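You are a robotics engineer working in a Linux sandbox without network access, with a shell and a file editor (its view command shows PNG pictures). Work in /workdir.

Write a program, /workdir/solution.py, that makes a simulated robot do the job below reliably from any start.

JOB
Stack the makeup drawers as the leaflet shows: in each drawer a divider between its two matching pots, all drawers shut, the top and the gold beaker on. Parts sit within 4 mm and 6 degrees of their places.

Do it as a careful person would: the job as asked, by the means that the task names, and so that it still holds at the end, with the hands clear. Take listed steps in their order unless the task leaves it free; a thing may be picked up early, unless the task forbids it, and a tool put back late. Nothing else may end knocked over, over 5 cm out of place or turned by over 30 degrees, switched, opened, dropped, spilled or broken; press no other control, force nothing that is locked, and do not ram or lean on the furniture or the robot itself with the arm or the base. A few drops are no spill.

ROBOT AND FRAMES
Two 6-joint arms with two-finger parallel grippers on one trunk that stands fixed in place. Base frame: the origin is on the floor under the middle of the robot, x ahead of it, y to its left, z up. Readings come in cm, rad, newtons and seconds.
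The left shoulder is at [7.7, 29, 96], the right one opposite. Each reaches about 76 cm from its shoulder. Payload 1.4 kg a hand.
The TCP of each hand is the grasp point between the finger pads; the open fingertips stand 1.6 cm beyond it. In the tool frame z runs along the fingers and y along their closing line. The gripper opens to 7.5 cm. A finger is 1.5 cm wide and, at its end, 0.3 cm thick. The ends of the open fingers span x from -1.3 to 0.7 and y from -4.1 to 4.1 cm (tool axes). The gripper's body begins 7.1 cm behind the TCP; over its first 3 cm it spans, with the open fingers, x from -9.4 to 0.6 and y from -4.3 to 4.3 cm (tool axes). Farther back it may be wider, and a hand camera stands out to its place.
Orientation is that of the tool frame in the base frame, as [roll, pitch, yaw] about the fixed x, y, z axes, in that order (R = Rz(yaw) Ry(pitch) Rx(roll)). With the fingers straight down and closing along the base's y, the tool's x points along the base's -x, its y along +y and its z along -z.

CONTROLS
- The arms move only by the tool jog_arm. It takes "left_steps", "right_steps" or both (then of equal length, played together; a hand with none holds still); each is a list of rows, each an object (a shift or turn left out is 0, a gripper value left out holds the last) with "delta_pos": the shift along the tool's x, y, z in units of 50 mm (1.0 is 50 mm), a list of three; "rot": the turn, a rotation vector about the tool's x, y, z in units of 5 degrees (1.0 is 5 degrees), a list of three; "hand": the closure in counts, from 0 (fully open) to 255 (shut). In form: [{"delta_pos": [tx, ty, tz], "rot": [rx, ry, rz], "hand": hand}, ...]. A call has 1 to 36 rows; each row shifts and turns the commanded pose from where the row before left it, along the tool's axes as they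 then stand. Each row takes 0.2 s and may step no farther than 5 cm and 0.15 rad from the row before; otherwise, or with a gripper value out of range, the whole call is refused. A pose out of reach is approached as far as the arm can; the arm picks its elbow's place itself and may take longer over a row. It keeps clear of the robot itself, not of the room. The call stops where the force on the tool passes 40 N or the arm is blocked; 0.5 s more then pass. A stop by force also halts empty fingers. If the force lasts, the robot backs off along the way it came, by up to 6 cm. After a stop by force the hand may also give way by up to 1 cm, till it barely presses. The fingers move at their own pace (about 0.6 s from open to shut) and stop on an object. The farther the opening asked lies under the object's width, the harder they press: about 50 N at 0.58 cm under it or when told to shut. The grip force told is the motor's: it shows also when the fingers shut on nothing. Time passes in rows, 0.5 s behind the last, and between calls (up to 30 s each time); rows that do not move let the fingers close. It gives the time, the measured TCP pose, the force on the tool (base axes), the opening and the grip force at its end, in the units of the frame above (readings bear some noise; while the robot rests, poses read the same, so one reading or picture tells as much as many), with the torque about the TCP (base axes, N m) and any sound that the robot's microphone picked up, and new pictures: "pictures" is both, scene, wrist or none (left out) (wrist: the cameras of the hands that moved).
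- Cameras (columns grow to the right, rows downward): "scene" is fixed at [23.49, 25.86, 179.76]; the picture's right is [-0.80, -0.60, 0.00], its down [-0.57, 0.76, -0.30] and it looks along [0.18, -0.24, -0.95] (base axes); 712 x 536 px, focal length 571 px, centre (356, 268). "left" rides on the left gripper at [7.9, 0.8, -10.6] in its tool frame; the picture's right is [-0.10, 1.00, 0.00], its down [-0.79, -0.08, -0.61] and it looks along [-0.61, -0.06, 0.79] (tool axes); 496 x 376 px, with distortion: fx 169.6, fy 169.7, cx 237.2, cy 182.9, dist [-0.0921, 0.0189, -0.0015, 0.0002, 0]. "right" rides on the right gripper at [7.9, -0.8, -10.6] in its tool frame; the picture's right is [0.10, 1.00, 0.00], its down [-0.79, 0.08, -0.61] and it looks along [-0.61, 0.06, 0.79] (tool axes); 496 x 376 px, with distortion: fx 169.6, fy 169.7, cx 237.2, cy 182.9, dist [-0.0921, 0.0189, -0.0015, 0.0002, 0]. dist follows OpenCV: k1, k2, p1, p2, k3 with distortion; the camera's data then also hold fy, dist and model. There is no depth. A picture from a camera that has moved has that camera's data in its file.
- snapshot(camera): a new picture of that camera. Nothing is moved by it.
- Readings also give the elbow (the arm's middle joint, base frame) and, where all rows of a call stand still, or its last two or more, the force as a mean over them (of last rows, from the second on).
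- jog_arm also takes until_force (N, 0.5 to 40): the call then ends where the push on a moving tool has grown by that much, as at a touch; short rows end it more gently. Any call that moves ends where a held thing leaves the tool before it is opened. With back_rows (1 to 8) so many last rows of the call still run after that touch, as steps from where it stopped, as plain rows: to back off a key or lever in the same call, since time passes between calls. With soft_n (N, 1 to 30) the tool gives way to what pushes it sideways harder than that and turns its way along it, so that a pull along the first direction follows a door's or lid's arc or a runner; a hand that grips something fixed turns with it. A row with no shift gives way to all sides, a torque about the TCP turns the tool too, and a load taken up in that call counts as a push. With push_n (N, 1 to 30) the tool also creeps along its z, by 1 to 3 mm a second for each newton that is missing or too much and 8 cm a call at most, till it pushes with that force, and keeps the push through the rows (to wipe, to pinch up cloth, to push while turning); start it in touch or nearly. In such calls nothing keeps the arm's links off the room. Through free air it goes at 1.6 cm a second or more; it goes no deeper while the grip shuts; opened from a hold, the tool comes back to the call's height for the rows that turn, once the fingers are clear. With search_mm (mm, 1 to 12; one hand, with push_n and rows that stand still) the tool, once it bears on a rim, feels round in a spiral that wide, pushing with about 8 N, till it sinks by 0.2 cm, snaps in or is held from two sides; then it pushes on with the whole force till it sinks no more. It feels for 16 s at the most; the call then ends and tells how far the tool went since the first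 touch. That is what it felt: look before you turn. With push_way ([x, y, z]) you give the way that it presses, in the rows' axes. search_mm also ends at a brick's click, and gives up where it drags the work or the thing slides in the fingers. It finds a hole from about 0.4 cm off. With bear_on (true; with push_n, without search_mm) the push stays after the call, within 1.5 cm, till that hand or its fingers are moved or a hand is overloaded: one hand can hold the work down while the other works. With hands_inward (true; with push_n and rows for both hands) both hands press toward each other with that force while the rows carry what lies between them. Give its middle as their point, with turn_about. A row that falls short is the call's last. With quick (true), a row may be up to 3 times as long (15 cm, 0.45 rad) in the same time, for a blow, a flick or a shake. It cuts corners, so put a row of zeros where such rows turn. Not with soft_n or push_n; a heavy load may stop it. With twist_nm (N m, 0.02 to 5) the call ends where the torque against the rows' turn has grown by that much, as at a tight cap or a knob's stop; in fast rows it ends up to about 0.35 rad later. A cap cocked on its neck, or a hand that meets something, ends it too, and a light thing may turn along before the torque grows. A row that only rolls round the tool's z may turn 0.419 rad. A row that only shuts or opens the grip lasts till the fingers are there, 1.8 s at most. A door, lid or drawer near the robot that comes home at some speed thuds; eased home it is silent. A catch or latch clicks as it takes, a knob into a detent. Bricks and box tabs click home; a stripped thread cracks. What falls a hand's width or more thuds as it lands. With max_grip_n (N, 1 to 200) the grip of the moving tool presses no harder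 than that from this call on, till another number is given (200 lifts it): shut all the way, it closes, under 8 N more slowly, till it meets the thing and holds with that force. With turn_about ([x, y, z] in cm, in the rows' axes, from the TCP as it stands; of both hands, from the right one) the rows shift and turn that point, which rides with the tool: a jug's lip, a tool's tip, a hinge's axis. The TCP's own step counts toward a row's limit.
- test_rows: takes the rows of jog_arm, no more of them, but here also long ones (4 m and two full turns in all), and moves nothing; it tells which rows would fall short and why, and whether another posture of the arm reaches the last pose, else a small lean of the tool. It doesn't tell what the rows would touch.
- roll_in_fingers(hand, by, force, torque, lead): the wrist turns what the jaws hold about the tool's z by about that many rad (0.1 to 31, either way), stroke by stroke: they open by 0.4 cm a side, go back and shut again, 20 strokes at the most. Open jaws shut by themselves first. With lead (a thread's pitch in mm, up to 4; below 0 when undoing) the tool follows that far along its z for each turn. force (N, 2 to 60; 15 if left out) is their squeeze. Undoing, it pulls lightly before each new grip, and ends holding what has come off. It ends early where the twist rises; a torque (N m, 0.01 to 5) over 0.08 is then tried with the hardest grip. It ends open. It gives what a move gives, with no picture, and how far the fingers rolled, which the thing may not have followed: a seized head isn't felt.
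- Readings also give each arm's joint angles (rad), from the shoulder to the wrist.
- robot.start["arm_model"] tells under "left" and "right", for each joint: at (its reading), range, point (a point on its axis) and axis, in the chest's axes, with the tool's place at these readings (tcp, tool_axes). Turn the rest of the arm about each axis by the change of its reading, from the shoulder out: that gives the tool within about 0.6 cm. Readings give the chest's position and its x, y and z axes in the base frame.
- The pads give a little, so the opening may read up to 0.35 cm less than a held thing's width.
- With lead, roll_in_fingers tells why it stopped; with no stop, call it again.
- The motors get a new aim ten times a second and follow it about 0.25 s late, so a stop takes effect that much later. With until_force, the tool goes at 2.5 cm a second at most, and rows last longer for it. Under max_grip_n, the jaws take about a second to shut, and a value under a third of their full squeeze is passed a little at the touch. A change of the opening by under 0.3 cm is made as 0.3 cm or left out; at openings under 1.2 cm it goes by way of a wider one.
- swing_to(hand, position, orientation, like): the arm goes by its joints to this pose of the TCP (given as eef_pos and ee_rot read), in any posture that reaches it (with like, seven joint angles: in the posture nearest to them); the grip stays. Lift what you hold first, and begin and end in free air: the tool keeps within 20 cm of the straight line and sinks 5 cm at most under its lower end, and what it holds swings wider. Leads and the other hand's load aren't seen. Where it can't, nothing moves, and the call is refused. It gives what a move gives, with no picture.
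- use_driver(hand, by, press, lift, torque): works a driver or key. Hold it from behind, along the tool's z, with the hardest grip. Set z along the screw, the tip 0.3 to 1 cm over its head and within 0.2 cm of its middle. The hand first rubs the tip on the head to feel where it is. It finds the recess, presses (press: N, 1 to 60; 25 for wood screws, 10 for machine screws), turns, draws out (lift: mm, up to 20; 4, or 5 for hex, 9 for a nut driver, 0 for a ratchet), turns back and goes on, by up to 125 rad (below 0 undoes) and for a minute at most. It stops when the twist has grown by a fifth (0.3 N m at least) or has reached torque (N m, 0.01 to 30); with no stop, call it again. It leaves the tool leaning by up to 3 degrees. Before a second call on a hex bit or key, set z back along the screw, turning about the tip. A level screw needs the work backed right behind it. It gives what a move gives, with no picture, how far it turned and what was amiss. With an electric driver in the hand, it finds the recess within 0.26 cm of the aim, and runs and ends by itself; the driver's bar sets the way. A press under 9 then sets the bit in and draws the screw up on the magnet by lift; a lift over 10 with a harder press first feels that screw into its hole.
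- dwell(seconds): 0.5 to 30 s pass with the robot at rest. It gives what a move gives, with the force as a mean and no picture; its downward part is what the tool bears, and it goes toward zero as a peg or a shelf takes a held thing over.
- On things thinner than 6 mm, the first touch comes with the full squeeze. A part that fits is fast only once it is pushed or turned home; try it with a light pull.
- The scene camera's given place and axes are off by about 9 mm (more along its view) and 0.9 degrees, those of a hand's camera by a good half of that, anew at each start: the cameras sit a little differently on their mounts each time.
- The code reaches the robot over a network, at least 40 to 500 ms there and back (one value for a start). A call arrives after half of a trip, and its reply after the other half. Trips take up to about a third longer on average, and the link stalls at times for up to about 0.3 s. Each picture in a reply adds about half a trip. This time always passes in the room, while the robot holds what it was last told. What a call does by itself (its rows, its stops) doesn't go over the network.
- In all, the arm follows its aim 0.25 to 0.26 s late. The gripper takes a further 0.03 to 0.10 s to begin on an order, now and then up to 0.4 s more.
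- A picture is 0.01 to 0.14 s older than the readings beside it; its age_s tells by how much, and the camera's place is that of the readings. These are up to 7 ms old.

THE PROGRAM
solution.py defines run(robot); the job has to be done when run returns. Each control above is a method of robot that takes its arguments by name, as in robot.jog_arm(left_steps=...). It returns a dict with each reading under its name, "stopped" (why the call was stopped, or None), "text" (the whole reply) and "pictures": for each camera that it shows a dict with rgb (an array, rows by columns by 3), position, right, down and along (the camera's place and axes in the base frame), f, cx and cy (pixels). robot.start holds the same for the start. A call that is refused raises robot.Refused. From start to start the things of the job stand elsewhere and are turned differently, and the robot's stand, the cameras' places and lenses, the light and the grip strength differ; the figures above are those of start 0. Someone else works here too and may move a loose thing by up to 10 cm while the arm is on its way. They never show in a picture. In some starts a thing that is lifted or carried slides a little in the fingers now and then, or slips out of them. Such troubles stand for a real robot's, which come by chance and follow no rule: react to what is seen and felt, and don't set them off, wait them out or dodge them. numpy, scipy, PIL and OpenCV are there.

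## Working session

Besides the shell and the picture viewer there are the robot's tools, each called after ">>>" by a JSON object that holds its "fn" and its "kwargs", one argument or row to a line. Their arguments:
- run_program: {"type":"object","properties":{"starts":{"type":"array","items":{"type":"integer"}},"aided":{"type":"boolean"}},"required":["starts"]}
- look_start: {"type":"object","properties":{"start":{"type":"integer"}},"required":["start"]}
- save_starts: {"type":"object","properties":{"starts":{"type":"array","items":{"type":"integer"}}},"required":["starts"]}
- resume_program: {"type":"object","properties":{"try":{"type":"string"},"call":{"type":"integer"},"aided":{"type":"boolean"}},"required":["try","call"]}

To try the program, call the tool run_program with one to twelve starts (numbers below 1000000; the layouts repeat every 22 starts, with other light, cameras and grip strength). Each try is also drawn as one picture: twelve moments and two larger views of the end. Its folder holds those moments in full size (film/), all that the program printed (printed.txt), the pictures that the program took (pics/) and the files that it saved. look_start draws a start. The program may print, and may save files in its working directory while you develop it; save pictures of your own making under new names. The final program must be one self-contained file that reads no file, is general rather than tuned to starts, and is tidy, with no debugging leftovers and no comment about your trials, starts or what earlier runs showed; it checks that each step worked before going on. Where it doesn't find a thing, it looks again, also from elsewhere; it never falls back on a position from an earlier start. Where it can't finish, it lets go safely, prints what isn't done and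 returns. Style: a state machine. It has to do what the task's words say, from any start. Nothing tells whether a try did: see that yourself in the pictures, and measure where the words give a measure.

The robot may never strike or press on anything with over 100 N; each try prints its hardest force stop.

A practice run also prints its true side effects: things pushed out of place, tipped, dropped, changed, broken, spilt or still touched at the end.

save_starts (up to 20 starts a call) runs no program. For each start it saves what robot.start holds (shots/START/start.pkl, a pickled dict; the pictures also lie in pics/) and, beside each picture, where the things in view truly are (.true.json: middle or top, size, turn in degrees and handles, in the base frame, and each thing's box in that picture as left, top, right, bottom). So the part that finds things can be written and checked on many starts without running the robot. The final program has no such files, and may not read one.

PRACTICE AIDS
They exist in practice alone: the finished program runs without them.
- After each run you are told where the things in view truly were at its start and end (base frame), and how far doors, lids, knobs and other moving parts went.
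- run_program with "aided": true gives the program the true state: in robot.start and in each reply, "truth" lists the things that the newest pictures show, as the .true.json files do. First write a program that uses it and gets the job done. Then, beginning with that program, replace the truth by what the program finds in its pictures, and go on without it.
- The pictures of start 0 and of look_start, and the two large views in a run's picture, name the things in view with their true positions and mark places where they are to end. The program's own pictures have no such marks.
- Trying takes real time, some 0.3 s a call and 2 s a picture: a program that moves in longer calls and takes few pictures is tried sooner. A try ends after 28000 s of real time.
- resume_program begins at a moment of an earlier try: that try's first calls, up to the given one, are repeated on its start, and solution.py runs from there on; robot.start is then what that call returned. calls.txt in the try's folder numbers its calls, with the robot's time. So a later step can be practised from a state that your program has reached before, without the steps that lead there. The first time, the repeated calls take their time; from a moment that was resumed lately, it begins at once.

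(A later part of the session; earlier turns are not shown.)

```bash
cd /workdir; cat src/d_world.py
```

```text
# ---------------------------------------------------------------------------------- what is where

DRAWER_COLOURS = ('yellow', 'blue', 'pink')
TABLE_GRID = np.stack(np.meshgrid(np.arange(12, 80, 0.5), np.arange(-66, 66, 0.5), MAT_TOP), -1).reshape(-1, 3)
GRID_SHAPE = (264, 136)
MAT_SIZE = np.array([34, 88])
ARM_REACH = 70
SLIDE = spread((0.05, 0.01, 0.05), np.array([0.1, 0.6, 0.1]))
GOOD_MATCH = 0.22
SURE_MATCH = 0.3
CLEAR_MATCH = 0.42
NEAR = 36
KNOB_AND_SIDES = np.array([patch(np.r_[-0.25, 0, 0.25] + x, (-5.2, -5, -4.8), 1.65) for x in (0, -1.3, 1.3)])
DRAWN_OUT = np.diag(spread((0, 0.8, 0), 0) ** 2)
MODEL_ERROR = np.diag(spread(0.015, 0.1) ** 2)


class Part:
    """A part of the job. Its pose is kept relative to its holder: an arm, the tower's base or the room."""

    def __init__(self, kind, colour, estimate):
        self.kind, self.colour, self.shape, self.estimate = kind, colour, SHAPES[kind], estimate
        self.name = f'{colour} {kind}'
        self.patches = [(colour if name == 'own' else name, points) for name, points in self.shape.patches.items()]
        self.slot = estimate.add(np.zeros(6))
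        self.holder = self.rest = None
        self.facing = self.merit = 0.0
        self.seated, self.mirages = False, []

    @property
    def found(self):
        return self.rest is not None

    @property
    def loose(self):
        return not self.holder and not self.seated

    @property
    def doubtful(self):
        """Whether it is loose, and no near picture shows it clearly."""
        return self.loose and self.merit < CLEAR_MATCH

    @property
    def relative(self):
        return self.rest @ from_twist(self.estimate.mean[self.slot])

    @property
    def pose(self):
        return self.locate()[0]

    def locate(self):
        T, jacobian = self.holder.locate() if self.holder else (np.eye(4), np.zeros((6, len(self.estimate.mean))))
        T = T @ self.relative
        jacobian[:, self.slot] = adjoint(T)
        return T, jacobian

    def put(self, T, sd, holder=None):
        self.holder, self.rest = holder, inverse(holder.locate()[0]) @ T if holder else T
        self.estimate.reset(self.slot, sd)

    def forget(self):
        self.holder, self.rest, self.merit = None, None, 0.0

    def doubt(self, sd, frame=np.eye(4)):
        """Allows for an unseen move, with standard deviations in a frame on the part."""
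        self.estimate.fade(self.slot, 1, adjoint(frame) @ np.diag(np.square(sd)) @ adjoint(frame).T)

    def relabel(self, angle):
        """Turns the part's own axes about its upright."""
        self.rest = self.rest @ pose(spin(Z, angle))
        self.estimate.remap(self.slot, adjoint(pose(spin(Z, -angle))))

    def turn_round(self):
        self.facing *= -1
        self.relabel(np.pi)


class World:
    """The parts, and how pictures improve what is known of them and of the cameras."""

    def __init__(self, robot):
        self.robot, self.estimate = robot, Filter()
        self.arms = [Arm(robot, side, self.estimate) for side in ('left', 'right')]
        self.scene_slot = self.estimate.add(spread((0.9, 0.9, 1.5), 0.9))
        self.scene_told = View(robot.start['pictures']['scene']).told
        self.mat_rays = np.zeros((0, 3))
        kinds = [('base', 'wood'), ('top', 'wood'), ('frame', 'wood'), ('frame', 'wood')]
        kinds += [('drawer', colour) for colour in DRAWER_COLOURS] + [('beaker', 'gold')]
        kinds += [('pot', colour) for colour in DRAWER_COLOURS * 2] + [('rack', 'black')] + [('divider', 'white')] * 3
        self.parts = [Part(kind, colour, self.estimate) for kind, colour in kinds]
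        self.base, self.rack = self.parts[0], self.parts[-4]

    def known(self):
        return [part for part in self.parts if part.found]

    def scene_camera(self):
        T = self.scene_told @ from_twist(self.estimate.mean[self.scene_slot])
        return T, self.estimate.jacobian(self.scene_slot, adjoint(T))

    # The mat

    def mat(self):
        """The pose and the size of as much of the mat as has been seen."""
        eye = self.scene_camera()[0]
        rays = self.mat_rays @ eye[:3, :3].T
        rim = eye[:2, 3] + rays[:, :2] * (MAT_TOP - eye[2, 3]) / rays[:, 2:]
        middle, size, angle = cv2.minAreaRect(rim.astype(np.float32)) if len(rim) else ((45, 0), (0, 0), 0)
        quarters = round(angle / 90)
        return pose(spin(Z, (angle - 90 * quarters) * DEG), (*middle, 0)), np.roll(size, quarters)

    def find_mat(self, view, eye, reach=np.inf):
        """Adds to the mat's outline while that is too small. It is kept as rays of the scene camera."""
        if (self.mat()[1] > 0.97 * MAT_SIZE).all():
            return
        local = carry(inverse(eye), TABLE_GRID)
        green = view.shows(local) & view.has_colour('green', local) & (length(local) < reach)
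        green = cv2.morphologyEx(green.reshape(GRID_SHAPE).astype(np.uint8), cv2.MORPH_OPEN, np.ones((3, 3)))
        _, labels, stats, _ = cv2.connectedComponentsWithStats(green)
        pieces = [i for i in range(1, len(stats)) if stats[i, 4] > max(0.05 * stats[1:, 4].max(), 200)]
        points = TABLE_GRID[np.isin(labels, pieces).ravel() & self.near_mat(TABLE_GRID, 3)]
        if len(points):
            rim = points[cv2.convexHull(points[:, :2].astype(np.float32), returnPoints=False).ravel()]
            self.mat_rays = np.vstack([self.mat_rays, carry(inverse(self.scene_camera()[0]), rim)])

    def on_mat(self, shape, T, margin):
        """Whether the whole foot of a shape stands on the mat, for one pose or for each of many."""
        mat, size = self.mat()
        return (np.abs(carry(inverse(mat) @ T, shape.foot)[..., :2]) < size / 2 - margin).all((-1, -2))

    def near_mat(self, points, margin):
        """Which points lie within a margin of the mat, or of where the unseen rest of it may be."""
        mat, size = self.mat()
        return (np.abs(carry(inverse(mat), points)[:, :2]) < np.maximum(size, MAT_SIZE) - size / 2 + margin).all(1)

    def lay(self, part, T, sd, turn_sd):
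        """Notes a part as standing near T: level if it is all on the mat, else perhaps over the mat's edge."""
        level = self.on_mat(part.shape, T, 0.3)
        racked = part.kind == 'divider' and self.rack.found and length((T - self.rack.pose)[:2, 3]) < 5.5
        foot = MAT_TOP + 0.4 * racked - 0.3 * (not level)
        height, tilt = (0.04, 0.25) if level else (0.3, 4)
        part.put(pose(spin(Z, yaw_of(T)), (*T[:2, 3], foot)), spread((sd, sd, height), np.r_[tilt, tilt, turn_sd]))

    # Following parts by their edges

    def in_sight(self, view, eye, part, T, points=None):
        """Which of a part's points, by default those on its edges, a camera can see if the part stands at T."""
        shape, viewpoint = part.shape, (inverse(T) @ eye)[:3, 3]
        points, seen = (shape.points, shape.edges_from(viewpoint)) if points is None else (points, True)
        seen = seen & view.shows(carry(inverse(eye) @ T, points)) & ~shape.hides(points, viewpoint, -0.02)
        for other in self.known():
            if other is not part and seen.any():
                back = inverse(other.pose)
                if length((back @ T)[:3, 3]) < 24:
                    seen[seen] = ~other.shape.hides(carry(back @ T, points[seen]), (back @ eye)[:3, 3], 0.03)
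        return seen

    def colour_share(self, view, eye, part, T):
        """How far the part shows the colours that it should have. Its own colour counts the most."""
        result = 1.0
        for (colour, points), least in zip(part.patches, (0.25, 0.75)):
            rays = (inverse(T) @ eye)[:3, 3] - points
            points = points[self.in_sight(view, eye, part, T, points + 0.05 * Z) & (rays[:, 2] > 0.3 * length(rays))]
            if len(points) > 2:
                share = view.has_colour(colour, carry(inverse(eye) @ T, points)).mean()
                result *= min(1, least + 1.5 * (1 - least) * share)
        return result

    def relation(self, camera, part):
        """The part's pose in the camera's frame, with the Jacobian and covariance of its twist."""
        (eye, eye_jacobian), (T, jacobian) = camera(), part.locate()
        jacobian = adjoint(inverse(T)) @ (jacobian - eye_jacobian)
        return inverse(eye) @ T, jacobian, self.estimate.spread_of(jacobian) + MODEL_ERROR

    def fit(self, view, eye, part, T, cov, glimpse=False):
        """Looks for the part near the pose T. Returns its twist from there, the covariance and a merit.

        Returns None if too little of it is in sight. A glimpse counts on request, if it matches well.
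        """
        shape, relative = part.shape, inverse(eye) @ T
        fewest = FEWEST_POINTS if glimpse else shape.fewest
        seen = self.in_sight(view, eye, part, T)
        if seen.sum() < fewest:
            return None
        twist = view.seek(relative, shape.points[seen], shape.directions[seen], cov)
        if length(twist) > 0.2:
            seen = self.in_sight(view, eye, part, T @ from_twist(twist))
        if seen.sum() < fewest:
            return None
        points, directions = shape.points[seen], shape.directions[seen]
        twist, after = view.refine(relative, points, directions, cov, twist)
        relative = relative @ from_twist(twist)
        points, directions = carry(relative, points), directions @ relative[:3, :3].T
        merit = view.edge_score(points, view.edge_bins(points, directions), EDGE_BLURS[-1])
        merit *= self.colour_share(view, eye, part, eye @ relative)
        return (twist, after, merit) if seen.sum() >= shape.fewest or merit > SURE_MATCH else None

    def knob_evidence(self, view, eye, part, T):
        """From -1 to 1, how clearly a drawer at T shows a brass knob that stands out. 0 if that place is hidden."""
        if not self.in_sight(view, eye, part, T, np.vstack(KNOB_AND_SIDES[1:]) - 0.3 * Z).all():
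            return 0
        points = carry(inverse(eye) @ T, KNOB_AND_SIDES)
        colours = np.log(view.image[view.cells(view.project(points))].mean(1) + 12)
        colours -= 0.7 * colours.mean(1, keepdims=True)
        contrast = length(colours[1:] - colours[0]).min()
        return np.clip((contrast - 0.13) / 0.1, -1, float(view.has_colour('brass', points[0]).any()))

    def front_evidence(self, view, eye, part, T, merit):
        """How much a picture speaks for the part standing at T, and not the other way round."""
        reverse = T @ pose(spin(Z, np.pi))
        if part.kind == 'drawer':
            knobs = self.knob_evidence(view, eye, part, T) - self.knob_evidence(view, eye, part, reverse)
            return 0.2 * knobs * (merit > SURE_MATCH)
        result = self.fit(view, eye, part, reverse, np.diag(spread(0.1, 1) ** 2))
        return merit - result[2] if result and max(merit, result[2]) > SURE_MATCH else 0

    def follow(self, view, camera, part):
        """Improves the estimates by one part in one picture. Returns how well it matched, None if not in sight."""
        _, jacobian, cov = self.relation(camera, part)
        result = self.fit(view, camera()[0], part, part.pose, cov, glimpse=True)
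        if result is None:
            return None
        twist, after, merit = result
        if part.shape.turns == 1 and part.loose and part.facing < 0.5:
            part.facing += self.front_evidence(view, camera()[0], part, part.pose @ from_twist(twist), merit)
            if part.facing < -0.05:
                part.turn_round()
                return self.follow(view, camera, part)
        if merit > GOOD_MATCH:
            self.estimate.absorb(jacobian, cov, twist, after)
        part.merit = max(merit, part.merit - 0.1) if merit > GOOD_MATCH else merit
        return merit

    def align(self, view, camera):
        """Roughly corrects a camera's pose by all standing parts at once."""
        eye = camera()[0]
        sight = [(part, self.in_sight(view, eye, part, part.pose)) for part in self.known()
                 if not isinstance(part.holder, Arm) and length(part.pose[:3, 3] - eye[:3, 3]) < 48]
        if sum(seen.sum() for _, seen in sight) < 100:
            return
        anchor = max(sight, key=lambda pair: pair[1].sum())[0]
        relative, jacobian, cov = self.relation(camera, anchor)
        if np.trace(cov[:3, :3]) < 0.45 ** 2:
            return
        moves = [(inverse(anchor.pose) @ part.pose, part.shape, seen) for part, seen in sight]
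        points = np.vstack([carry(T, shape.points[seen]) for T, shape, seen in moves])
        directions = np.vstack([shape.directions[seen] @ T[:3, :3].T for T, shape, seen in moves])
        twist = view.seek(relative, points, directions, cov)
        after = np.linalg.inv(np.linalg.inv(cov) + np.diag(spread(0.25, 0.8) ** -2))
        self.estimate.absorb(jacobian, cov, twist, after)

    def hand_view(self, arm, reply):
        """The picture of an arm's camera, with the gripper left out."""
        view = View(reply['pictures'][arm.side])
        to_eye = inverse(arm.camera()[0]) @ arm.tool
        for piece in (FINGER[:2], FINGER[1:]):
            for finger in fingers(piece.reshape(-1, 3), arm.opening):
                view.cover(carry(to_eye, finger))
        view.cover(carry(to_eye, np.array([(x, y, z) for x, y in oblong(3.2, 6.2, (-2.2, 0)) for z in (-5.4, -16)])))
        return view

    def find_fingers(self, arm, reply):
        """Measures where the camera sits on the gripper by the outline of the open fingers."""
        view = View(reply['pictures'][arm.side])
        share = np.linspace(0.03, 0.97, 14)[:, None, None]
        starts, ends = FINGER[[0, 0, 1, 1], [1, 3, 1, 3]], FINGER[[1, 1, 2, 2], [1, 3, 1, 3]]
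        points = fingers((starts + (ends - starts) * share).reshape(-1, 3), arm.opening).reshape(-1, 3)
        directions = fingers(np.tile(ends - starts, (len(share), 1)), 0).reshape(-1, 3)
        directions /= length(directions)[:, None]
        (eye, eye_jacobian), (tool, jacobian) = arm.camera(), arm.locate()
        jacobian = adjoint(inverse(tool)) @ (jacobian - eye_jacobian)
        cov, relative = self.estimate.spread_of(jacobian) + np.diag(spread(0.04, 0.01) ** 2), inverse(eye) @ tool
        twist, after = view.refine(relative, points, directions, cov, view.seek(relative, points, directions, cov))
        self.estimate.absorb(jacobian, cov, twist, after)

    def observe(self, view, camera):
        """Follows all parts that a picture shows, the nearest first. Returns how well each matched."""
        self.align(view, camera)
        eye = camera()[0][:3, 3]
        near = sorted(self.known(), key=lambda part: length(part.pose[:3, 3] - eye) - part.shape.size[0])
        merits = {part: self.follow(view, camera, part) for part in near if length(part.pose[:3, 3] - eye) < NEAR}
        self.drop_doubles()
        return merits

    def drop_doubles(self):
        """Forgets the less certain of two loose parts that are thought to be in one place."""
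        loose = sorted((part for part in self.known() if part.loose), key=lambda part: part.merit)
        for weak, strong in itertools.combinations(loose, 2):
            if weak.found and weak.colour == strong.colour and length((weak.pose - strong.pose)[:3, 3]) < 3:
                weak.forget()

    def look(self, arm, reply):
        """Takes in the picture that came with a move. Returns it, and how well each part matched."""
        view, held = self.hand_view(arm, reply), arm.held
        if held:
            held.doubt(SLIDE, inverse(held.relative))
        merits = self.observe(view, arm.camera)
        if held and (merits[held] or 0) < SURE_MATCH:
            held.doubt(10 * SLIDE, inverse(held.relative))
            merits[held] = self.follow(view, arm.camera, held)
        for part, merit in merits.items():
            if part.kind == 'drawer' and part.seated and merit is not None and merit < CLEAR_MATCH:
                self.check_drawer(view, arm.camera, part, merit)
        return view, merits

    def check_drawer(self, view, camera, drawer, merit):
        """Notes a seated drawer as having slid out, if it matches clearly better that way."""
        result = self.fit(view, camera()[0], drawer, drawer.pose, self.relation(camera, drawer)[2] + DRAWN_OUT)
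        if result and result[0][1] < -0.3 and result[2] > max(merit + 0.12, CLEAR_MATCH):
            drawer.put(drawer.pose @ shift(y=result[0][1]), spread((0.03, 0.05, 0.02), 0.2), self.base)

    # Finding parts anywhere on the table

    def free_places(self, view, eye, part):
        """The places on the table that show the part's colour and are not taken by another part."""
        tops = carry(inverse(eye), TABLE_GRID + part.shape.patches['own'][0, 2] * Z)
        coloured = (view.shows(tops) & view.has_colour(part.colour, tops)).reshape(GRID_SHAPE).astype(np.float32)
        near = cv2.blur(coloured, (5, 5)).ravel() > (0.12 if part.kind == 'divider' else 0.4)
        places = TABLE_GRID[near & (length(tops) < 0.22 * view.focal[0] + 15)]
        places = places[np.min([length((places - arm.linkage.foot)[:, :2]) for arm in self.arms], 0) < ARM_REACH]
        # Black and white are too common around the mat to be looked for there.
        places = places[self.near_mat(places, -2 if part.colour in ('black', 'white') else 14)]
        far = length(places - eye[:3, 3]) > NEAR
        free = ~far | (length(places[:, None] - np.reshape(part.mirages, (-1, 3))) > 3).all(1)
        for other in self.known():
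            if other is part or isinstance(other.holder, Arm) or {other.kind, part.kind} == {'rack', 'divider'}:
                continue
            beside = (np.abs(carry(inverse(other.pose), places)[:, :2]) > other.shape.size[:2] + 0.8).any(1)
            # Parts of one colour look alike from afar, so a near picture may take one for another.
            free &= beside | ~far & (other.doubtful and other.colour == part.colour and other.kind != part.kind)
        return places[free]

    def free_slots(self, part):
        slots = [self.rack.pose @ shift(x, 0, 0.4) for x in RACK_SLOTS if self.rack.found and part.kind == 'divider']
        others = [other for other in self.known() if other.kind == 'divider' and other is not part]
        return [T for T in slots if all(length((other.pose - T)[:3, 3]) > 1.5 for other in others)]

    def guesses(self, view, eye, part):
        """The few poses on the table at which the picture looks most like the part."""
        shape, to_eye, places = part.shape, inverse(eye), self.free_places(view, eye, part)
        yaws = np.arange(0, 360 / shape.turns, 360 if shape.turns == ROUND else 7.5) * DEG
        poses = pose(spin(Z, yaws)[:, None], places).reshape(-1, 4, 4)
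        shares = [view.has_colour(colour, carry(to_eye @ poses, points)).mean(-1) for colour, points in part.patches]
        order = np.argsort(-sum(shares))
        order = order[shares[0][order] > 0.5][:8000]
        poses, share = poses[order], sum(shares)[order]
        upper = np.flatnonzero(shape.points[:, 2] >= shape.patches['own'][0, 2] - 0.01)
        upper = upper[::len(upper) // 70 + 1]
        points = carry(to_eye @ poses, shape.points[upper])
        bins = view.edge_bins(points, shape.directions[upper] @ np.swapaxes((to_eye @ poses)[:, :3, :3], 1, 2))
        poses = poses[np.argsort(-view.edge_score(points, bins, 2.5) - 0.4 * share)]
        best = []
        while len(poses) and len(best) < 8:
            best.append(poses[0])
            poses = poses[(length(poses[:, :3, 3] - poses[0, :3, 3]) > 2) | (poses[:, :3, 0] @ poses[0, :3, 0] < 0.8)]
        return best

    def best_match(self, view, eye, part, guesses):
        results = [(0, None)]
        for T in guesses:
            tilt = 1 if self.on_mat(part.shape, T, 0.3) else 4
            result = self.fit(view, eye, part, T, np.diag(spread((0.35, 0.35, 0.6), np.r_[tilt, tilt, 4]) ** 2))
            if result:
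                results.append((result[2], T @ from_twist(result[0])))
        return max(results, key=lambda result: result[0])

    def search(self, view, camera, part, anywhere=False):
        """Searches a picture for a part. Notes it where it matches better than where it was thought to be.

        Dividers are looked for in the rack, and anywhere else only on request.
        """
        eye, least = camera()[0], max(CLEAR_MATCH, part.merit + 0.05) if part.found else SURE_MATCH
        if part is self.rack and not any(other.kind == 'divider' for other in self.known()):
            part.shape = SHAPES['rack']
        guesses = self.free_slots(part) if part.kind == 'divider' else self.guesses(view, eye, part)
        merit, T = self.best_match(view, eye, part, guesses)
        if merit < least and part.kind == 'divider' and anywhere:
            least = max(least, CLEAR_MATCH)
            merit, T = self.best_match(view, eye, part, self.guesses(view, eye, part))
        if part is self.rack:
            part.shape = SHAPES['bare rack']
        seen = merit >= least and self.in_sight(view, eye, part, T)
        if np.sum(seen) < FEWEST_POINTS:
            return False
        self.lay(part, T, 2.5, 10)
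        relative, jacobian, cov = self.relation(camera, part)
        self.estimate.absorb(jacobian, cov, *view.refine(relative, part.shape.points[seen], part.shape.directions[seen],
                                                         cov, to_twist(inverse(part.pose) @ T)))
        # What was seen only from afar still has to be seen from near.
        part.merit = min(merit, 0.36 if length(T[:3, 3] - eye[:3, 3]) > NEAR else 1)
        part.facing = 0.5 * self.front_evidence(view, eye, part, T, merit) if part.shape.turns == 1 else 0.0
        if part.facing < 0:
            part.turn_round()
        self.drop_doubles()
        return part.found
```

```bash
cd /workdir; cat src/c_arm.py
```

```text
# ---------------------------------------------------------------------------------- arms

FINGERS_DOWN = np.diag([-1.0, 1.0, -1.0])
FULL_OPENING = 7.5


# One finger as rings of corners from its tip back, with its pad in the plane y = 0.
FINGER = np.array([[(front, 0, z), (min(front, 0.55), thick, z), (back, 0.2, z), (back, 0, z)]
                   for z, front, back, thick in ((1.65, 0.4, -0.75, 0.2), (-1.35, 0.75, -3.1, 0.55),
                                                 (-5.1, 0.9, -5.6, 2.2))])


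def fingers(points, opening):
    """Points of one finger, placed on both fingers of the tool."""
    return np.stack([(points + Y * opening / 2) * (1, side, 1) for side in (-1, 1)])


def hand_points(opening):
    """Points on the fingers, the gripper's body and the camera, in the tool's frame."""
    along = np.r_[0:1:7j, 1.25:2:4j]
    rings = np.apply_along_axis(lambda values: np.interp(along, range(3), values), 0, FINGER)
    across = np.linspace(0, 1, 5)[:, None, None, None]
    finger = (rings[:, :2] * (1 - across) + rings[:, :1:-1] * across).reshape(-1, 3)
    body = patch(np.r_[-9.4:0.9:9j], np.r_[-4.4:4.4:8j], -6.6)
    for z in (-8.5, -10.5, -13, -16):
        body += patch((-9.4, 0.9), np.r_[-4.4:4.4:6j], z) + patch((-7, -4.4, -2), (-4.4, 4.4), z)
    camera = [point for z in (-9.6, -12.8) for point in patch((3, 4.7, 6.4, 8.1, 9.8), (-1.6, 0, 1.6), z)]
    return np.vstack([*fingers(finger, opening), body, camera])


# The points behind the fingers lie far apart, so each stands for more room around it.
HAND_GIRTH = np.where(hand_points(0)[:, 2] < -6, 0.8, 0)


class Stopped(Exception):
    """A move could not be made to its end."""


class Linkage:
    """Kinematics of one arm. Angles count from the posture with upright upper arm and fingers down."""

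    AXES = np.array([Z, Y, Y, Y, X, Z])

    def __init__(self, start, side):
        model, joints = start['arm_model'][side], [0, 1, 3, 4, 5, 6]
        upright = np.array([0, 0, 1, 1, 1, 0]) * np.pi / 2
        chest = pose(np.array(start['chest axes']).T, start['chest position'])
        moved, points, signs = chest, [], []
        for joint, reading, own_axis in zip(joints, upright, self.AXES):
            point, axis = np.array(model['point'][joint]), np.array(model['axis'][joint])
            points.append(carry(moved, point[None])[0])
            signs.append(np.sign(moved[:3, :3] @ axis @ own_axis))
            rotation = spin(axis / length(axis), reading - model['at'][joint])
            moved = moved @ pose(rotation, point - rotation @ point)
        points[4] = points[5] = np.r_[points[5][:2], points[4][2]]
        self.foot = points[0]
        self.links = np.diff(points + [carry(moved, np.array([model['tcp']]))[0]], axis=0)
        self.limits = np.sort((np.array(model['range'])[joints] - upright[:, None]) * np.c_[signs])

    def within_limits(self, angles, margin):
        return np.clip(angles, self.limits[:, 0] + margin + 0.12 * np.eye(6)[2], self.limits[:, 1] - margin)

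    def forward(self, angles):
        """The tool's pose, and the twist that each joint gives it per rad."""
        T, twists = pose(place=self.foot), []
        for axis, rotation, link in zip(self.AXES, turn(self.AXES * np.c_[angles]), self.links):
            along = T[:3, :3] @ axis
            twists.append(np.r_[np.cross(T[:3, 3], along), along])
            T = T @ pose(rotation, rotation @ link)
        return T @ pose(FINGERS_DOWN), np.array(twists).T

    def solve(self, T):
        """Joint angles for tool poses, and how much farther the arm could stretch."""
        neck, upper, fore, hand, _, tool = self.links
        rotation = T[..., :3, :3] @ FINGERS_DOWN
        wrist = T[..., :3, 3] - rotation @ tool - self.foot
        heading = np.arctan2(wrist[..., 1], wrist[..., 0])
        cos, sin = np.cos(heading)[..., None], np.sin(heading)[..., None]
        ahead = cos * rotation[..., 0, :] + sin * rotation[..., 1, :]
        aside = cos * rotation[..., 1, :] - sin * rotation[..., 0, :]
        pitch = np.arctan2(ahead[..., 2], rotation[..., 2, 2])
        out = length(wrist[..., :2]) - neck[0] - hand[2] * np.sin(pitch)
        up = wrist[..., 2] - neck[2] - hand[2] * np.cos(pitch)
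        a, b, span = length(upper), length(fore), np.hypot(out, up)
        bend = np.arccos(np.clip((span ** 2 - a * a - b * b) / (2 * a * b), -1, 1))
        shoulder = np.arctan2(out, up) - np.arctan2(b * np.sin(bend), a + b * np.cos(bend))
        elbow = bend - np.arctan2(fore[0], fore[2])
        angles = np.stack([heading, shoulder, elbow, pitch - shoulder - elbow,
                           -np.arcsin(np.clip(aside[..., 2], -1, 1)),
                           np.arctan2(aside[..., 0], aside[..., 1])], -1)
        return angles, a + b - span


class Arm:
    """One arm: sends it rows, and tells where its tool and camera truly are."""

    USUAL_ANGLES = np.array([0, 0.55, -0.2, -0.55, 0, 0])
    USUAL_FRICTION = np.array([0.14, 0.4, 0.16, 0.17, 0.24, 0.16]) * DEG
    PLAY = 0.125 * DEG

    def __init__(self, robot, side, estimate):
        self.robot, self.side, self.estimate = robot, side, estimate
        self.linkage = Linkage(robot.start, side)
        # Joint errors are an offset, a gain and a ripple, plus a drift that changes with each move.
        self.joint_slot = estimate.add(np.r_[2, 2, 2, 2.5, 2.5, 2.5, [1.2] * 6, [0.3] * 12] * DEG)
        self.drift_slot = estimate.add(np.full(6, 0.1 * DEG))
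        self.foot_slot = estimate.add(spread(0.8, 0.5))
        self.mount_slot = estimate.add(spread(1.0, 0.4))
        self.reading = self.aim = self.pose_in(robot.start)
        self.angles = self.linkage.solve(self.reading)[0]
        self.opening = robot.start[side + '_width']
        self.mount = inverse(self.reading) @ View(robot.start['pictures'][side]).told
        self.lag = 0.0
        self.sag, self.friction = 0.25 * DEG * np.eye(6)[1], self.USUAL_FRICTION
        self.held = None

    def pose_in(self, reply):
        rotation = Rotation.from_euler('xyz', reply[self.side + '_ee_rot']).as_matrix()
        return pose(rotation, reply[self.side + '_eef_pos'])

    def joint_terms(self, angles):
        return np.stack([np.ones_like(angles), angles - self.USUAL_ANGLES, np.sin(2 * angles), np.cos(2 * angles)], -2)

    def joint_errors(self, angles):
        mean = self.estimate.mean
        smooth = (self.joint_terms(angles) * mean[self.joint_slot].reshape(4, 6)).sum(-2)
        return smooth + mean[self.drift_slot] + self.lag * np.eye(6)[0]

    def foot_error(self):
        foot = pose(place=self.linkage.foot)
        return foot @ from_twist(self.estimate.mean[self.foot_slot]) @ inverse(foot)

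    def locate(self):
        """The true pose of the tool, and its Jacobian in the filter."""
        T, twists = self.linkage.forward(self.angles + self.joint_errors(self.angles))
        by_term = np.hstack([twists * terms for terms in self.joint_terms(self.angles)])
        jacobian = self.estimate.jacobian(self.joint_slot, by_term)
        jacobian[:, self.drift_slot], jacobian[:, self.foot_slot] = twists, adjoint(pose(place=self.linkage.foot))
        return self.foot_error() @ T, jacobian

    @property
    def tool(self):
        return self.locate()[0]

    def camera(self):
        T, jacobian = self.locate()
        T = T @ self.mount @ from_twist(self.estimate.mean[self.mount_slot])
        jacobian[:, self.mount_slot] = adjoint(T)
        return T, jacobian

    def angles_for(self, goals):
        """What the joints read when the tool is truly at the goals, and the slack to the limits of reach."""
        true, spare = self.linkage.solve(inverse(self.foot_error()) @ goals)
        angles = true - self.joint_errors(true - self.joint_errors(true))
        low, high = self.linkage.limits.T
        return angles, np.minimum(np.minimum(angles - low, high - angles).min(-1), spare / 12)

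    def nearest(self, goals):
        """The tool poses that the arm comes to where it is sent to the goals, with its joints inside their ranges."""
        angles = self.linkage.within_limits(self.angles_for(goals)[0], 0.03)
        return self.foot_error() @ [self.linkage.forward(row)[0] for row in angles + self.joint_errors(angles)]

    def take_in(self, reply):
        self.reading = self.pose_in(reply)
        self.opening = reply[self.side + '_width']
        angles = self.linkage.solve(self.reading)[0]
        keep = np.exp(-np.abs(angles - self.angles).sum() / 0.6)
        jitter = np.hypot([0.06, 0.04, 0.04, 0.05, 0.05, 0.08], 0.1 * (1 - keep)) * DEG
        self.estimate.fade(self.drift_slot, 0.8 * keep, np.diag(jitter ** 2))
        self.lag = np.clip(self.lag - (angles[0] - self.angles[0]), -self.PLAY, self.PLAY)
        self.angles = angles

    def play(self, aims, opening=None, look=False, **options):
        """Runs through commanded poses, a row or more for each. Returns the last reply."""
        rows = []
        for far in list(aims) + [aims[-1]] * look:
            for aim in line(self.aim, far, 4.5, 0.14):
                twist = to_twist(inverse(self.aim) @ aim)
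                rows.append({'delta_pos': (twist[:3] / 5).tolist(), 'rot': (twist[3:] / DEG / 5).tolist()})
                self.aim = aim
        if opening is not None:
            rows[0]['hand'] = int(round(255 * (1 - min(opening, FULL_OPENING) / FULL_OPENING)))
        while rows:
            now, rows = rows[:36], rows[36:]
            if look and not rows:
                options['pictures'] = 'wrist'
            reply = self.robot.jog_arm(**{self.side + '_steps': now}, **options)
            self.take_in(reply)
            if reply['stopped']:
                self.aim = self.reading
                raise Stopped(reply['stopped'])
            if 'out of reach' in reply['text']:
                self.aim = self.linkage.forward(self.angles - self.sag)[0]
                raise Stopped('a row fell short')
        return reply

    def follow(self, goals, learn=0.35, **options):
        """Moves the tool through true poses, leading each joint by its sag, friction and play.

        In free air the given share of the miss at the end is learnt; in touch it should be 0.
        """
        angles, slack = self.angles_for(np.array(goals))
        if slack[-1] < -0.02 or slack.min() < -0.2:
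            raise Stopped('out of reach')
        ways = np.tanh(np.diff(angles, axis=0, prepend=[self.angles]) * len(goals) / (0.1 * DEG))
        angles[:, 0] += np.abs(ways[:, 0]) * self.lag + ways[:, 0] * self.PLAY
        leads = self.linkage.within_limits(angles - self.sag + ways * self.friction, 0.01)
        reply = self.play([self.linkage.forward(row)[0] for row in leads], **options)
        if learn and self.tool[2, 3] > goals[-1][2, 3] + 1.3 and reply[self.side + '_contact_force'][2] > 7:
            raise Stopped('something is in the way')
        miss = np.clip(self.angles - angles[-1], -2.5 * DEG, 2.5 * DEG)
        self.sag = self.sag + learn * miss
        self.friction = np.clip(self.friction - min(learn, 1 - learn) / 3 * miss * ways[-1],
                                0.6 * self.USUAL_FRICTION, 2 * self.USUAL_FRICTION)
        return reply

    def grip(self, opening, **options):
        return self.play([self.aim], opening=opening, **options)
```

```bash
cd /workdir; cat src/e_plan.py
```

```text
# ---------------------------------------------------------------------------------- planning

def on_the_mat(xs, ys):
    """Poses on the mat (places x yaws)."""
    places = np.array(list(itertools.product(xs, ys, [MAT_TOP])))
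    return pose(spin(Z, np.arange(0, 360, 15) * DEG), places[:, None])


def facing_down(place, yaw, tilt):
    """A tool pose with the fingers down, tilted away from the camera's side and turned, both in degrees."""
    return pose(spin(Z, yaw * DEG) @ spin(Y, -tilt * DEG) @ FINGERS_DOWN, place)


TILTS = np.array([-12, 0, 10, 19, 28, 37, 46, 55]) * DEG
WEDGE = 19 * DEG
PICK_LIFT = 5.5
SPOTS = on_the_mat(np.arange(28, 62, 2.5), np.arange(-45, 50, 2.5))
SITES = on_the_mat(np.arange(30, 56, 1.5), np.arange(-20, 22, 2))
LOOKOUTS = np.array([facing_down(place, yaw, tilt) for *place, yaw, tilt in itertools.product(
    range(26, 60, 6), range(-48, 49, 8), (91, 98), range(-50, 51, 25), (12, 30))])


class Grips:
    """Ways to hold a kind of part: tool poses in the part's frame, each with its width and a cost.

    A hold is the point of the part's top that is gripped, the side that the camera is on in degrees,
    the width and the depth of the grip, and its cost. Each is tried with the tool tilted in its plane.
    """

    def __init__(self, kind, holds, squeeze):
        grips = []
        for (top, heading, width, depth, cost), tilt in itertools.product(holds, TILTS):
            rotation = spin(Z, heading * DEG - np.pi) @ spin(Y, -tilt) @ FINGERS_DOWN
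            on_pad = np.array([-0.15, 0, 1.65]) - 0.6 * depth * np.array([np.sin(WEDGE), 0, np.cos(WEDGE)])
            tool = pose(rotation, top - 0.4 * depth * Z - rotation @ on_pad)
            if SHAPES[kind].depth_in(carry(tool, hand_points(width + 0.6)), 0.22).max() < 0:
                grips.append((tool, width, cost + ((tilt - 14 * DEG) / (22 * DEG)) ** 2))
        self.poses, self.widths, self.costs = map(np.array, zip(*grips))
        self.squeeze = squeeze


def frame_holds(top, side_cost):
    return ([((0, 3.95, top), heading, 0.6, 2.8, 0) for heading in (0, 180)]
            + [((x, 3.95, top), heading, 0.6, 2.8, 2.5) for x, heading in ((3.5, 0), (-3.5, 180))]
            + [((x, y, top), heading, 1.2, 2.8, side_cost) for x in (-6.5, 6.5)
               for y, heading in ((0.4, 90), (-0.4, -90))])


def round_holds(top, width, depth):
    return [((0, 0, top), heading, width, depth, 0.3 + 0.3 * np.sin(heading * DEG)) for heading in range(0, 360, 15)]


GRIPS = {kind: Grips(kind, holds, squeeze) for kind, squeeze, holds in (
    ('base', 60, frame_holds(PLINTH + LEVEL, 1.5)),
    ('frame', 45, frame_holds(LEVEL, 0.3)),
    ('drawer', 40, [((x, y, 3.6), heading, 0.26, 2.3, 0.7 * ((x > 0) == (heading == 0)))
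                    for x in (-2.7, 2.7) for y in (-3.75, 3.75) for heading in (0, 180)]
     + [((x, 0, 3.6), heading, 0.26, 2.3, 0.3) for x in (-5.65, 5.65) for heading in (90, -90)]),
    ('top', 40, [((0, 0, 3.8), heading, 0.55, 1.8, 0) for heading in (90, -90)]
     + [((0, 0, 3.8), heading, 5.9, 1.8, 7) for heading in (0, 180)]),
    ('divider', 40, [((0, 0, 3.1), heading, 0.4, 1.6, cost) for heading, cost in ((90, 2.5), (-90, 0))]),
    ('pot', 25, round_holds(2.7, 3.8, 1.6)),
    ('beaker', 20, round_holds(7.0, 4.3, 2.5)))}

# How far a seated part may seem to be beside its place and above it.
LEEWAYS = {'drawer': (0.3, 0.7), 'divider': (0.55, 0.8), 'pot': (0.25, 0.8), 'beaker': (0.3, 0.3)}


class Step:
    """One part of the leaflet: its seat on the part below, and the height at which it first meets that part."""

    def __init__(self, kind, colour, support=None, seat=np.eye(4), mouth=0.0):
        self.kind, self.name, self.support, self.seat, self.mouth = kind, f'{colour} {kind}', support, seat, mouth
        self.in_tower = support.in_tower @ seat if support else seat
        self.landing = shift(y=-0.4 * (kind == 'drawer'))
        self.hover = mouth + (2.8 if kind in LEEWAYS else 2)
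        self.leeway, self.headroom = LEEWAYS.get(kind, (0.4, 0.45))
        self.put_down_cost = 25 if kind == 'divider' else 6
        self.part = None

    def __str__(self):
        return f'{self.name} at {self.in_tower[2, 3]:.0f} cm'

    @property
    def done(self):
        return self.part is not None and self.part.seated

    def ways_in(self, misses):
        """Lists of offsets from the seat that lead from just above the mouth to inside it."""
        if self.kind == 'drawer':
            return [self.dipping(end, 5.78, 5 * DEG, 0.1, 0) for end in (X, -X)]
        if self.kind == 'divider':
            # A held divider's length is seen poorly, so each new try starts somewhere else along it.
            return [self.dipping(Y, 3.55, 4 * DEG, 0.04, (0, -0.25, 0.2)[misses % 3])]
        return [raised(self.landing, np.array([self.mouth + 0.8, max(self.mouth - 1.3, -0.4)]))]

    def dipping(self, end, half, angle, play, aside):
        """One end dips in and slides up to the wall, which then guides the other end in."""
        tilted = pose(spin(np.cross(Z, end), angle), half * np.sin(angle) * Z)
        stages = ((tilted, aside - play - 0.14, 0.55), (tilted, aside - play - 0.14, -0.5),
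                  (tilted, aside + play + 0.14, -0.5), (np.eye(4), play + 0.08, -0.7), (np.eye(4), 0, -1.3))
        return np.array([self.landing @ pose(place=along * end + (self.mouth + up) * Z) @ T for T, along, up in stages])


def leaflet():
    steps = [Step('base', 'wood')]
    frame, foot = steps[0], PLINTH
    for colour in DRAWER_COLOURS:
        drawer = Step('drawer', colour, frame, shift(0, -0.32, foot + FRAME_FLOOR), LEVEL - FRAME_FLOOR)
        steps += [drawer, Step('divider', 'white', drawer, shift(z=DRAWER_FLOOR), 3.3)]
        steps += [Step('pot', colour, drawer, shift(x, 0, DRAWER_FLOOR), 3.3) for x in (-2.88, 2.88)]
        kind = 'top' if colour == DRAWER_COLOURS[-1] else 'frame'
        frame, foot = Step(kind, 'wood', frame, shift(z=foot + LEVEL), 0.8), 0
        steps.append(frame)
    return steps + [Step('beaker', 'gold', frame, shift(-3.3, 0, 0.6), 0.7)]


class Transfer:
    """A plan for one arm to take a part with one grip, to its seat or to a spot on the mat."""

    def __init__(self, cost, arm, part, grip, relabel, spot=None):
        grips = GRIPS[part.kind]
        self.cost, self.arm, self.part, self.relabel, self.spot = cost, arm, part, relabel, spot
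        self.origin = None
        self.grip, self.width, self.squeeze = grips.poses[grip], grips.widths[grip], grips.squeeze


def overlap(points, obstacles, margin):
    """How far each set of points would have to rise to clear the obstacles, given as (shape, pose)."""
    depths = [shape.depth_in(carry(inverse(T), points), margin).max(-1) for shape, T in obstacles]
    return np.max(depths + [MAT_TOP - points[..., 2].min(-1)], axis=0)


def cheapest(costs, count):
    """The indices of the least of the finite costs, in rising order."""
    order = np.argsort(costs, axis=None)[:min(count, np.isfinite(costs).sum())]
    return list(zip(*np.unravel_index(order, costs.shape)))


def crowding(points, obstacles):
    """The cost of what is in the way of a hand with these points."""
    obstacles = [(shape, T) for shape, T in obstacles if length(T[:2, 3] - points[0, :2]) < 26]
    if overlap(points, obstacles, HAND_GIRTH + 0.15) > 0:
        return np.inf
    return 1.5 * sum(overlap(points, obstacles, HAND_GIRTH + margin) > -0.3 for margin in (0.5, 1.0))


def gap(shape, T, other_shape, other):
    """The free room between the outline of a shape, at one or many poses, and that of another."""
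    rooms = []
    for relative, own, far in ((inverse(other) @ T, other_shape, shape), (inverse(T) @ other, shape, other_shape)):
        rooms.append(np.abs(relative[..., :2, 3]) - own.size[:2] - np.abs(relative[..., :2, :2]) @ far.size[:2])
    return np.max(rooms, axis=(0, -1))


class Planner:
    """Chooses the tower's site, the arm and grip for each part, and paths over what is on the table."""

    def __init__(self, world, steps):
        self.world, self.steps, self.site = world, steps, None
        self.blocked_spots, self.failed_picks = [], {arm: [] for arm in world.arms}
        self.seat_costs = {step: self.seat_cost(step) for step in steps}

    def seat_cost(self, step):
        """The grips' costs, infinite where the hand would meet the tower at the part's seat."""
        grips, stand = GRIPS[step.kind], shift(z=MAT_TOP)
        tower = [(SHAPES[earlier.kind], stand @ earlier.in_tower) for earlier in self.steps[:self.steps.index(step)]]
        points = np.array([carry(stand @ step.in_tower @ grip, hand_points(width + 0.9))
                           for grip, width in zip(grips.poses, grips.widths)])
        return (grips.costs + np.where(overlap(points, tower, HAND_GIRTH + 0.3) < -0.15, 0, np.inf)
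                + 1.0 * (overlap(points, tower, HAND_GIRTH + 0.6) > -0.3))

    def obstacles(self, skip):
        return [(part.shape, part.pose) for part in self.world.known() if part is not skip]

    @staticmethod
    def reach_cost(arm, tools, lift):
        slack = np.minimum(arm.angles_for(tools)[1], arm.angles_for(raised(tools, lift))[1])
        return np.where(slack > 0.06, np.square(np.clip(0.3 - slack, 0, None) / 0.16), np.inf)

    def pick_costs(self, arm, part, T, careful=True):
        """For each grip, what it costs to take the part from the pose T, and which of its like turns is best."""
        grips, angles = GRIPS[part.kind], np.arange(part.shape.turns) * 2 * np.pi / part.shape.turns
        tools = T @ pose(spin(Z, angles))[:, None] @ grips.poses
        costs = self.reach_cost(arm, tools, PICK_LIFT) + 0.15 * arm.angles_for(tools)[0][..., 5] ** 2
        if careful:
            others, worked_out = self.obstacles(part), {}
            for index in zip(*np.nonzero(np.isfinite(costs))):
                key = tuple(tools[index][:3].round(2).ravel() + 0.0)
                if key not in worked_out:
                    points = carry(tools[index], hand_points(self.opening(part, grips.widths[index[1]])))
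                    clear = overlap(points, [(part.shape, T)], 0.1) <= 0
                    worked_out[key] = crowding(points, others) if clear else np.inf
                costs[index] += worked_out[key]
            for tool in self.failed_picks[arm]:
                costs += 5 * ((length((tools - tool)[..., :3, 3]) < 4) & (tools[..., :3, 0] @ tool[:3, 0] > 0.94))
        return costs.min(0), angles[costs.argmin(0)]

    def opening(self, part, width):
        """How far the fingers open around a part: less inside the tower than on the mat."""
        return min(width + (1.1 if part.holder is self.world.base else 1.6), FULL_OPENING)

    def place_costs(self, arm, step, goals):
        costs = np.full(goals.shape[:-2] + self.seat_costs[step].shape, np.inf)
        usable = np.isfinite(self.seat_costs[step])
        tools = goals[..., None, :, :] @ GRIPS[step.kind].poses[usable]
        costs[..., usable] = self.reach_cost(arm, tools, step.hover) + self.seat_costs[step][usable]
        return costs

    def room_at(self, part, spots):
        """The room that is left around a part at each of these poses; less than none off the mat."""
        taken = self.obstacles(part) + self.blocked_spots
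        if self.site is not None and part is not self.world.base:
            taken.append((SHAPES['base'], self.site))
        room = np.min([gap(part.shape, spots, shape, T) for shape, T in taken], axis=0)
        return np.where(self.world.on_mat(part.shape, spots, 0.8), room, -1)

    def rough_cost(self, steps, parts, sites):
        """The least cost of sharing out like parts among their seats, for each site of the tower."""
        costs = {}
        for step in steps:
            places = {arm: self.place_costs(arm, step, sites @ step.in_tower) for arm in self.world.arms}
            indirect = [place.min(-1) + 1.5 * step.put_down_cost for place in places.values()]
            for part in parts:
                direct = [(place + self.pick_costs(arm, part, part.pose, not step.support)[0]).min(-1)
                          for arm, place in places.items()]
                costs[step, part] = np.min(direct + indirect, axis=0)
        return np.min([sum(costs[pair] for pair in zip(steps, order)) for order in itertools.permutations(parts)], 0)

    def choose_site(self):
        """Puts the tower where all its parts can be brought at the least cost."""
        room = self.room_at(self.world.base, SITES)
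        sites, room = SITES[room > 1.2], room[room > 1.2]
        total = 0.7 * np.clip(6 - room, 0, None) ** 2 + 3 * (1 + sites[:, 1, 0])
        for name in dict.fromkeys(step.name for step in self.steps):
            hopeful = total < total.min(initial=np.inf) + 25
            total, sites = total[hopeful], sites[hopeful]
            total = total + self.rough_cost([step for step in self.steps if step.name == name],
                                            [part for part in self.world.known() if part.name == name], sites)
        if np.isfinite(total).any():
            self.site = sites[total.argmin()]
        return self.site is not None

    def goal(self, step):
        return step.support.part.pose @ step.seat if step.support else self.site

    def transfer(self, step, parts):
        """The cheapest way to bring one of these parts to its seat, or to where it can be gripped anew."""
        places = {arm: self.place_costs(arm, step, self.goal(step)) for arm in self.world.arms}
        picks = {(arm, part): self.pick_costs(arm, part, part.pose) for arm in self.world.arms for part in parts}
        plans = []
        for (arm, part), (pick, relabels) in picks.items():
            grip = (pick + places[arm]).argmin()
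            plans.append(Transfer((pick + places[arm])[grip], arm, part, grip, relabels[grip]))
        if min(plan.cost for plan in plans) > step.put_down_cost + 2:
            plans += [self.put_down(step, arm, part, *pick, places) for (arm, part), pick in picks.items()
                      if np.isfinite(pick[0]).any()]
        later = [other for other in self.steps if other.name == step.name and other is not step and not other.done]
        rest = {part: self.rough_cost(later, [other for other in parts if other is not part], self.world.base.pose)
                for part in parts}
        best = min(plans, key=lambda plan: plan.cost + min(rest[plan.part], 99))
        return best if np.isfinite(best.cost) else None

    def put_down(self, step, arm, part, pick, relabels, places):
        """The best spot on the mat from which a second grip can take the part on."""
        grips = GRIPS[part.kind]
        spots, room = SPOTS, self.room_at(part, SPOTS)
        free = room > 1.2

        def best_grip(hand, costs):
            usable = np.argsort(costs)[:min(24, np.isfinite(costs).sum())]
            total = np.full(room.shape + costs.shape, np.inf)
            reach = self.reach_cost(hand, spots[free][:, None] @ grips.poses[usable], PICK_LIFT)
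            total[(*(index[:, None] for index in np.nonzero(free)), usable)] = reach + costs[usable]
            return total.min(-1), total.argmin(-1)

        first, grip = best_grip(arm, pick + grips.costs)
        second = np.min([best_grip(hand, costs)[0] for hand, costs in places.items()], axis=0)
        second = np.tile(second.reshape(len(spots), part.shape.turns, -1).min(1), part.shape.turns)
        way = length(spots[..., :2, 3] - part.pose[:2, 3])
        total = step.put_down_cost + first + second + 0.3 * np.clip(5 - room, 0, None) ** 2 + 0.02 * way
        best = Transfer(np.inf, arm, part, 0, 0)
        for index in cheapest(total, 200):
            if total[index] > best.cost - 1:
                break
            spot, chosen = spots[index], grip[index]
            points = carry(spot @ grips.poses[chosen], hand_points(grips.widths[chosen] + 1.1))
            cost = total[index] + crowding(points, self.obstacles(part))
            if cost < best.cost:
                cost += min((self.pick_costs(hand, part, spot)[0] + costs).min() for hand, costs in places.items())
                cost -= second[index]
            if cost < best.cost:
                best = Transfer(cost, arm, part, chosen, relabels[chosen], spot)
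        return best

    def can_seat(self, arm, step):
        """Whether the arm can bring its load to the seat, the way it lies in the fingers now."""
        tool = self.goal(step) @ inverse(arm.held.relative)
        tower = [(done.part.shape, done.part.pose) for done in self.steps if done.done]
        return (min(arm.angles_for(raised(tool, np.array([0, step.hover])))[1]) > 0.02
                and overlap(carry(tool, hand_points(arm.opening + 0.5)), tower, HAND_GIRTH) < 0.1)

    def spot_for_load(self, arm, origin):
        """A near and free spot on the mat where an arm can set down what it took from the origin."""
        spots = np.vstack([SPOTS.reshape(-1, 4, 4), [pose(spin(Z, yaw_of(origin)), (*origin[:2, 3], MAT_TOP))]])
        room, tools = self.room_at(arm.held, spots), spots @ inverse(arm.held.relative)
        cost = (self.reach_cost(arm, tools, PICK_LIFT) + np.where(room > 0.3, 10 * (room < 1.2), np.inf)
                + 0.3 * np.clip(5 - room, 0, None) ** 2 + 0.05 * length(spots[:, :2, 3] - arm.held.pose[:2, 3]))
        options, points = cheapest(cost, 300), hand_points(arm.opening + 1.1)
        for index in options:
            cost[index] += crowding(carry(tools[index], points), self.obstacles(arm.held))
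        best = min(options, key=cost.__getitem__, default=None)
        return spots[best] if best and np.isfinite(cost[best]) else None

    def lookout(self, points, weights, visited):
        """The arm and the new tool pose that show these points best from near, and which of them they show."""
        costs, shown = [], []
        for arm in self.world.arms:
            local = carry(inverse(LOOKOUTS @ arm.mount), points)
            aside, down, ahead = np.abs(local[..., 0]), local[..., 1], local[..., 2]
            past_fingers = down < ahead * np.where(aside > 0.55 * ahead, 0.3, -0.25)
            shown.append(past_fingers * (aside < 1.1 * ahead) * (down > -0.9 * ahead)
                         * np.clip((NEAR - 2 - length(local)) / 8, 0, 1))
            places = LOOKOUTS[:, :3, 3]
            been = (length(places[:, None] - np.reshape(visited, (-1, 3))) < 8).any(1)
            costs.append(0.1 * self.reach_cost(arm, LOOKOUTS, 0) + 0.004 * length(places - arm.tool[:3, 3])
                         + np.where(been | ~shown[-1].any(1), np.inf, -shown[-1] @ weights))
        for side, index in cheapest(np.array(costs), 400):
            if overlap(carry(LOOKOUTS[index], hand_points(FULL_OPENING)), self.obstacles(None), 3) < -4:
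                return self.world.arms[side], LOOKOUTS[index], shown[side][index] > 0
        return None

    def path(self, arm, goal, clearance=1.8):
        """Tool poses from where an arm is to a goal, carrying its load just over all that lies between."""
        start = arm.tool
        first, last = arm.linkage.solve(start)[0], arm.linkage.solve(goal)[0]
        count = int(max(np.abs(last - first).max() / 0.1, length(goal[:3, 3] - start[:3, 3]) / 2.2)) + 1
        ramp = np.r_[0, 0.1, 0.4, 0.9:count + 0.1, count + 0.4, count + 0.7, count + 0.8]
        shares = ramp / ramp[-1]
        tools = np.array([arm.linkage.forward(first + (last - first) * share)[0] for share in shares])
        tools[:, 2, 3] = start[2, 3] + (goal[2, 3] - start[2, 3]) * shares
        points = hand_points(arm.opening)
        if arm.held:
            points = np.vstack([points, carry(arm.held.relative, arm.held.shape.underside)])
        way = np.r_[0, np.cumsum(length(np.diff(carry(tools, points[::20]), axis=0)).max(-1))]
        slopes = 0.8 * np.clip(np.abs(way - way[:, None]) - 2.5, 0, None)
        for _ in range(2):
            needed = overlap(carry(tools, points), self.obstacles(arm.held), 1.2) + clearance
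            tools = arm.nearest(raised(tools, np.clip((needed - slopes).max(1), 0, None)))
        return line(start, tools[0], 1.0) + list(tools) + line(tools[-1], goal, 1.0)
```

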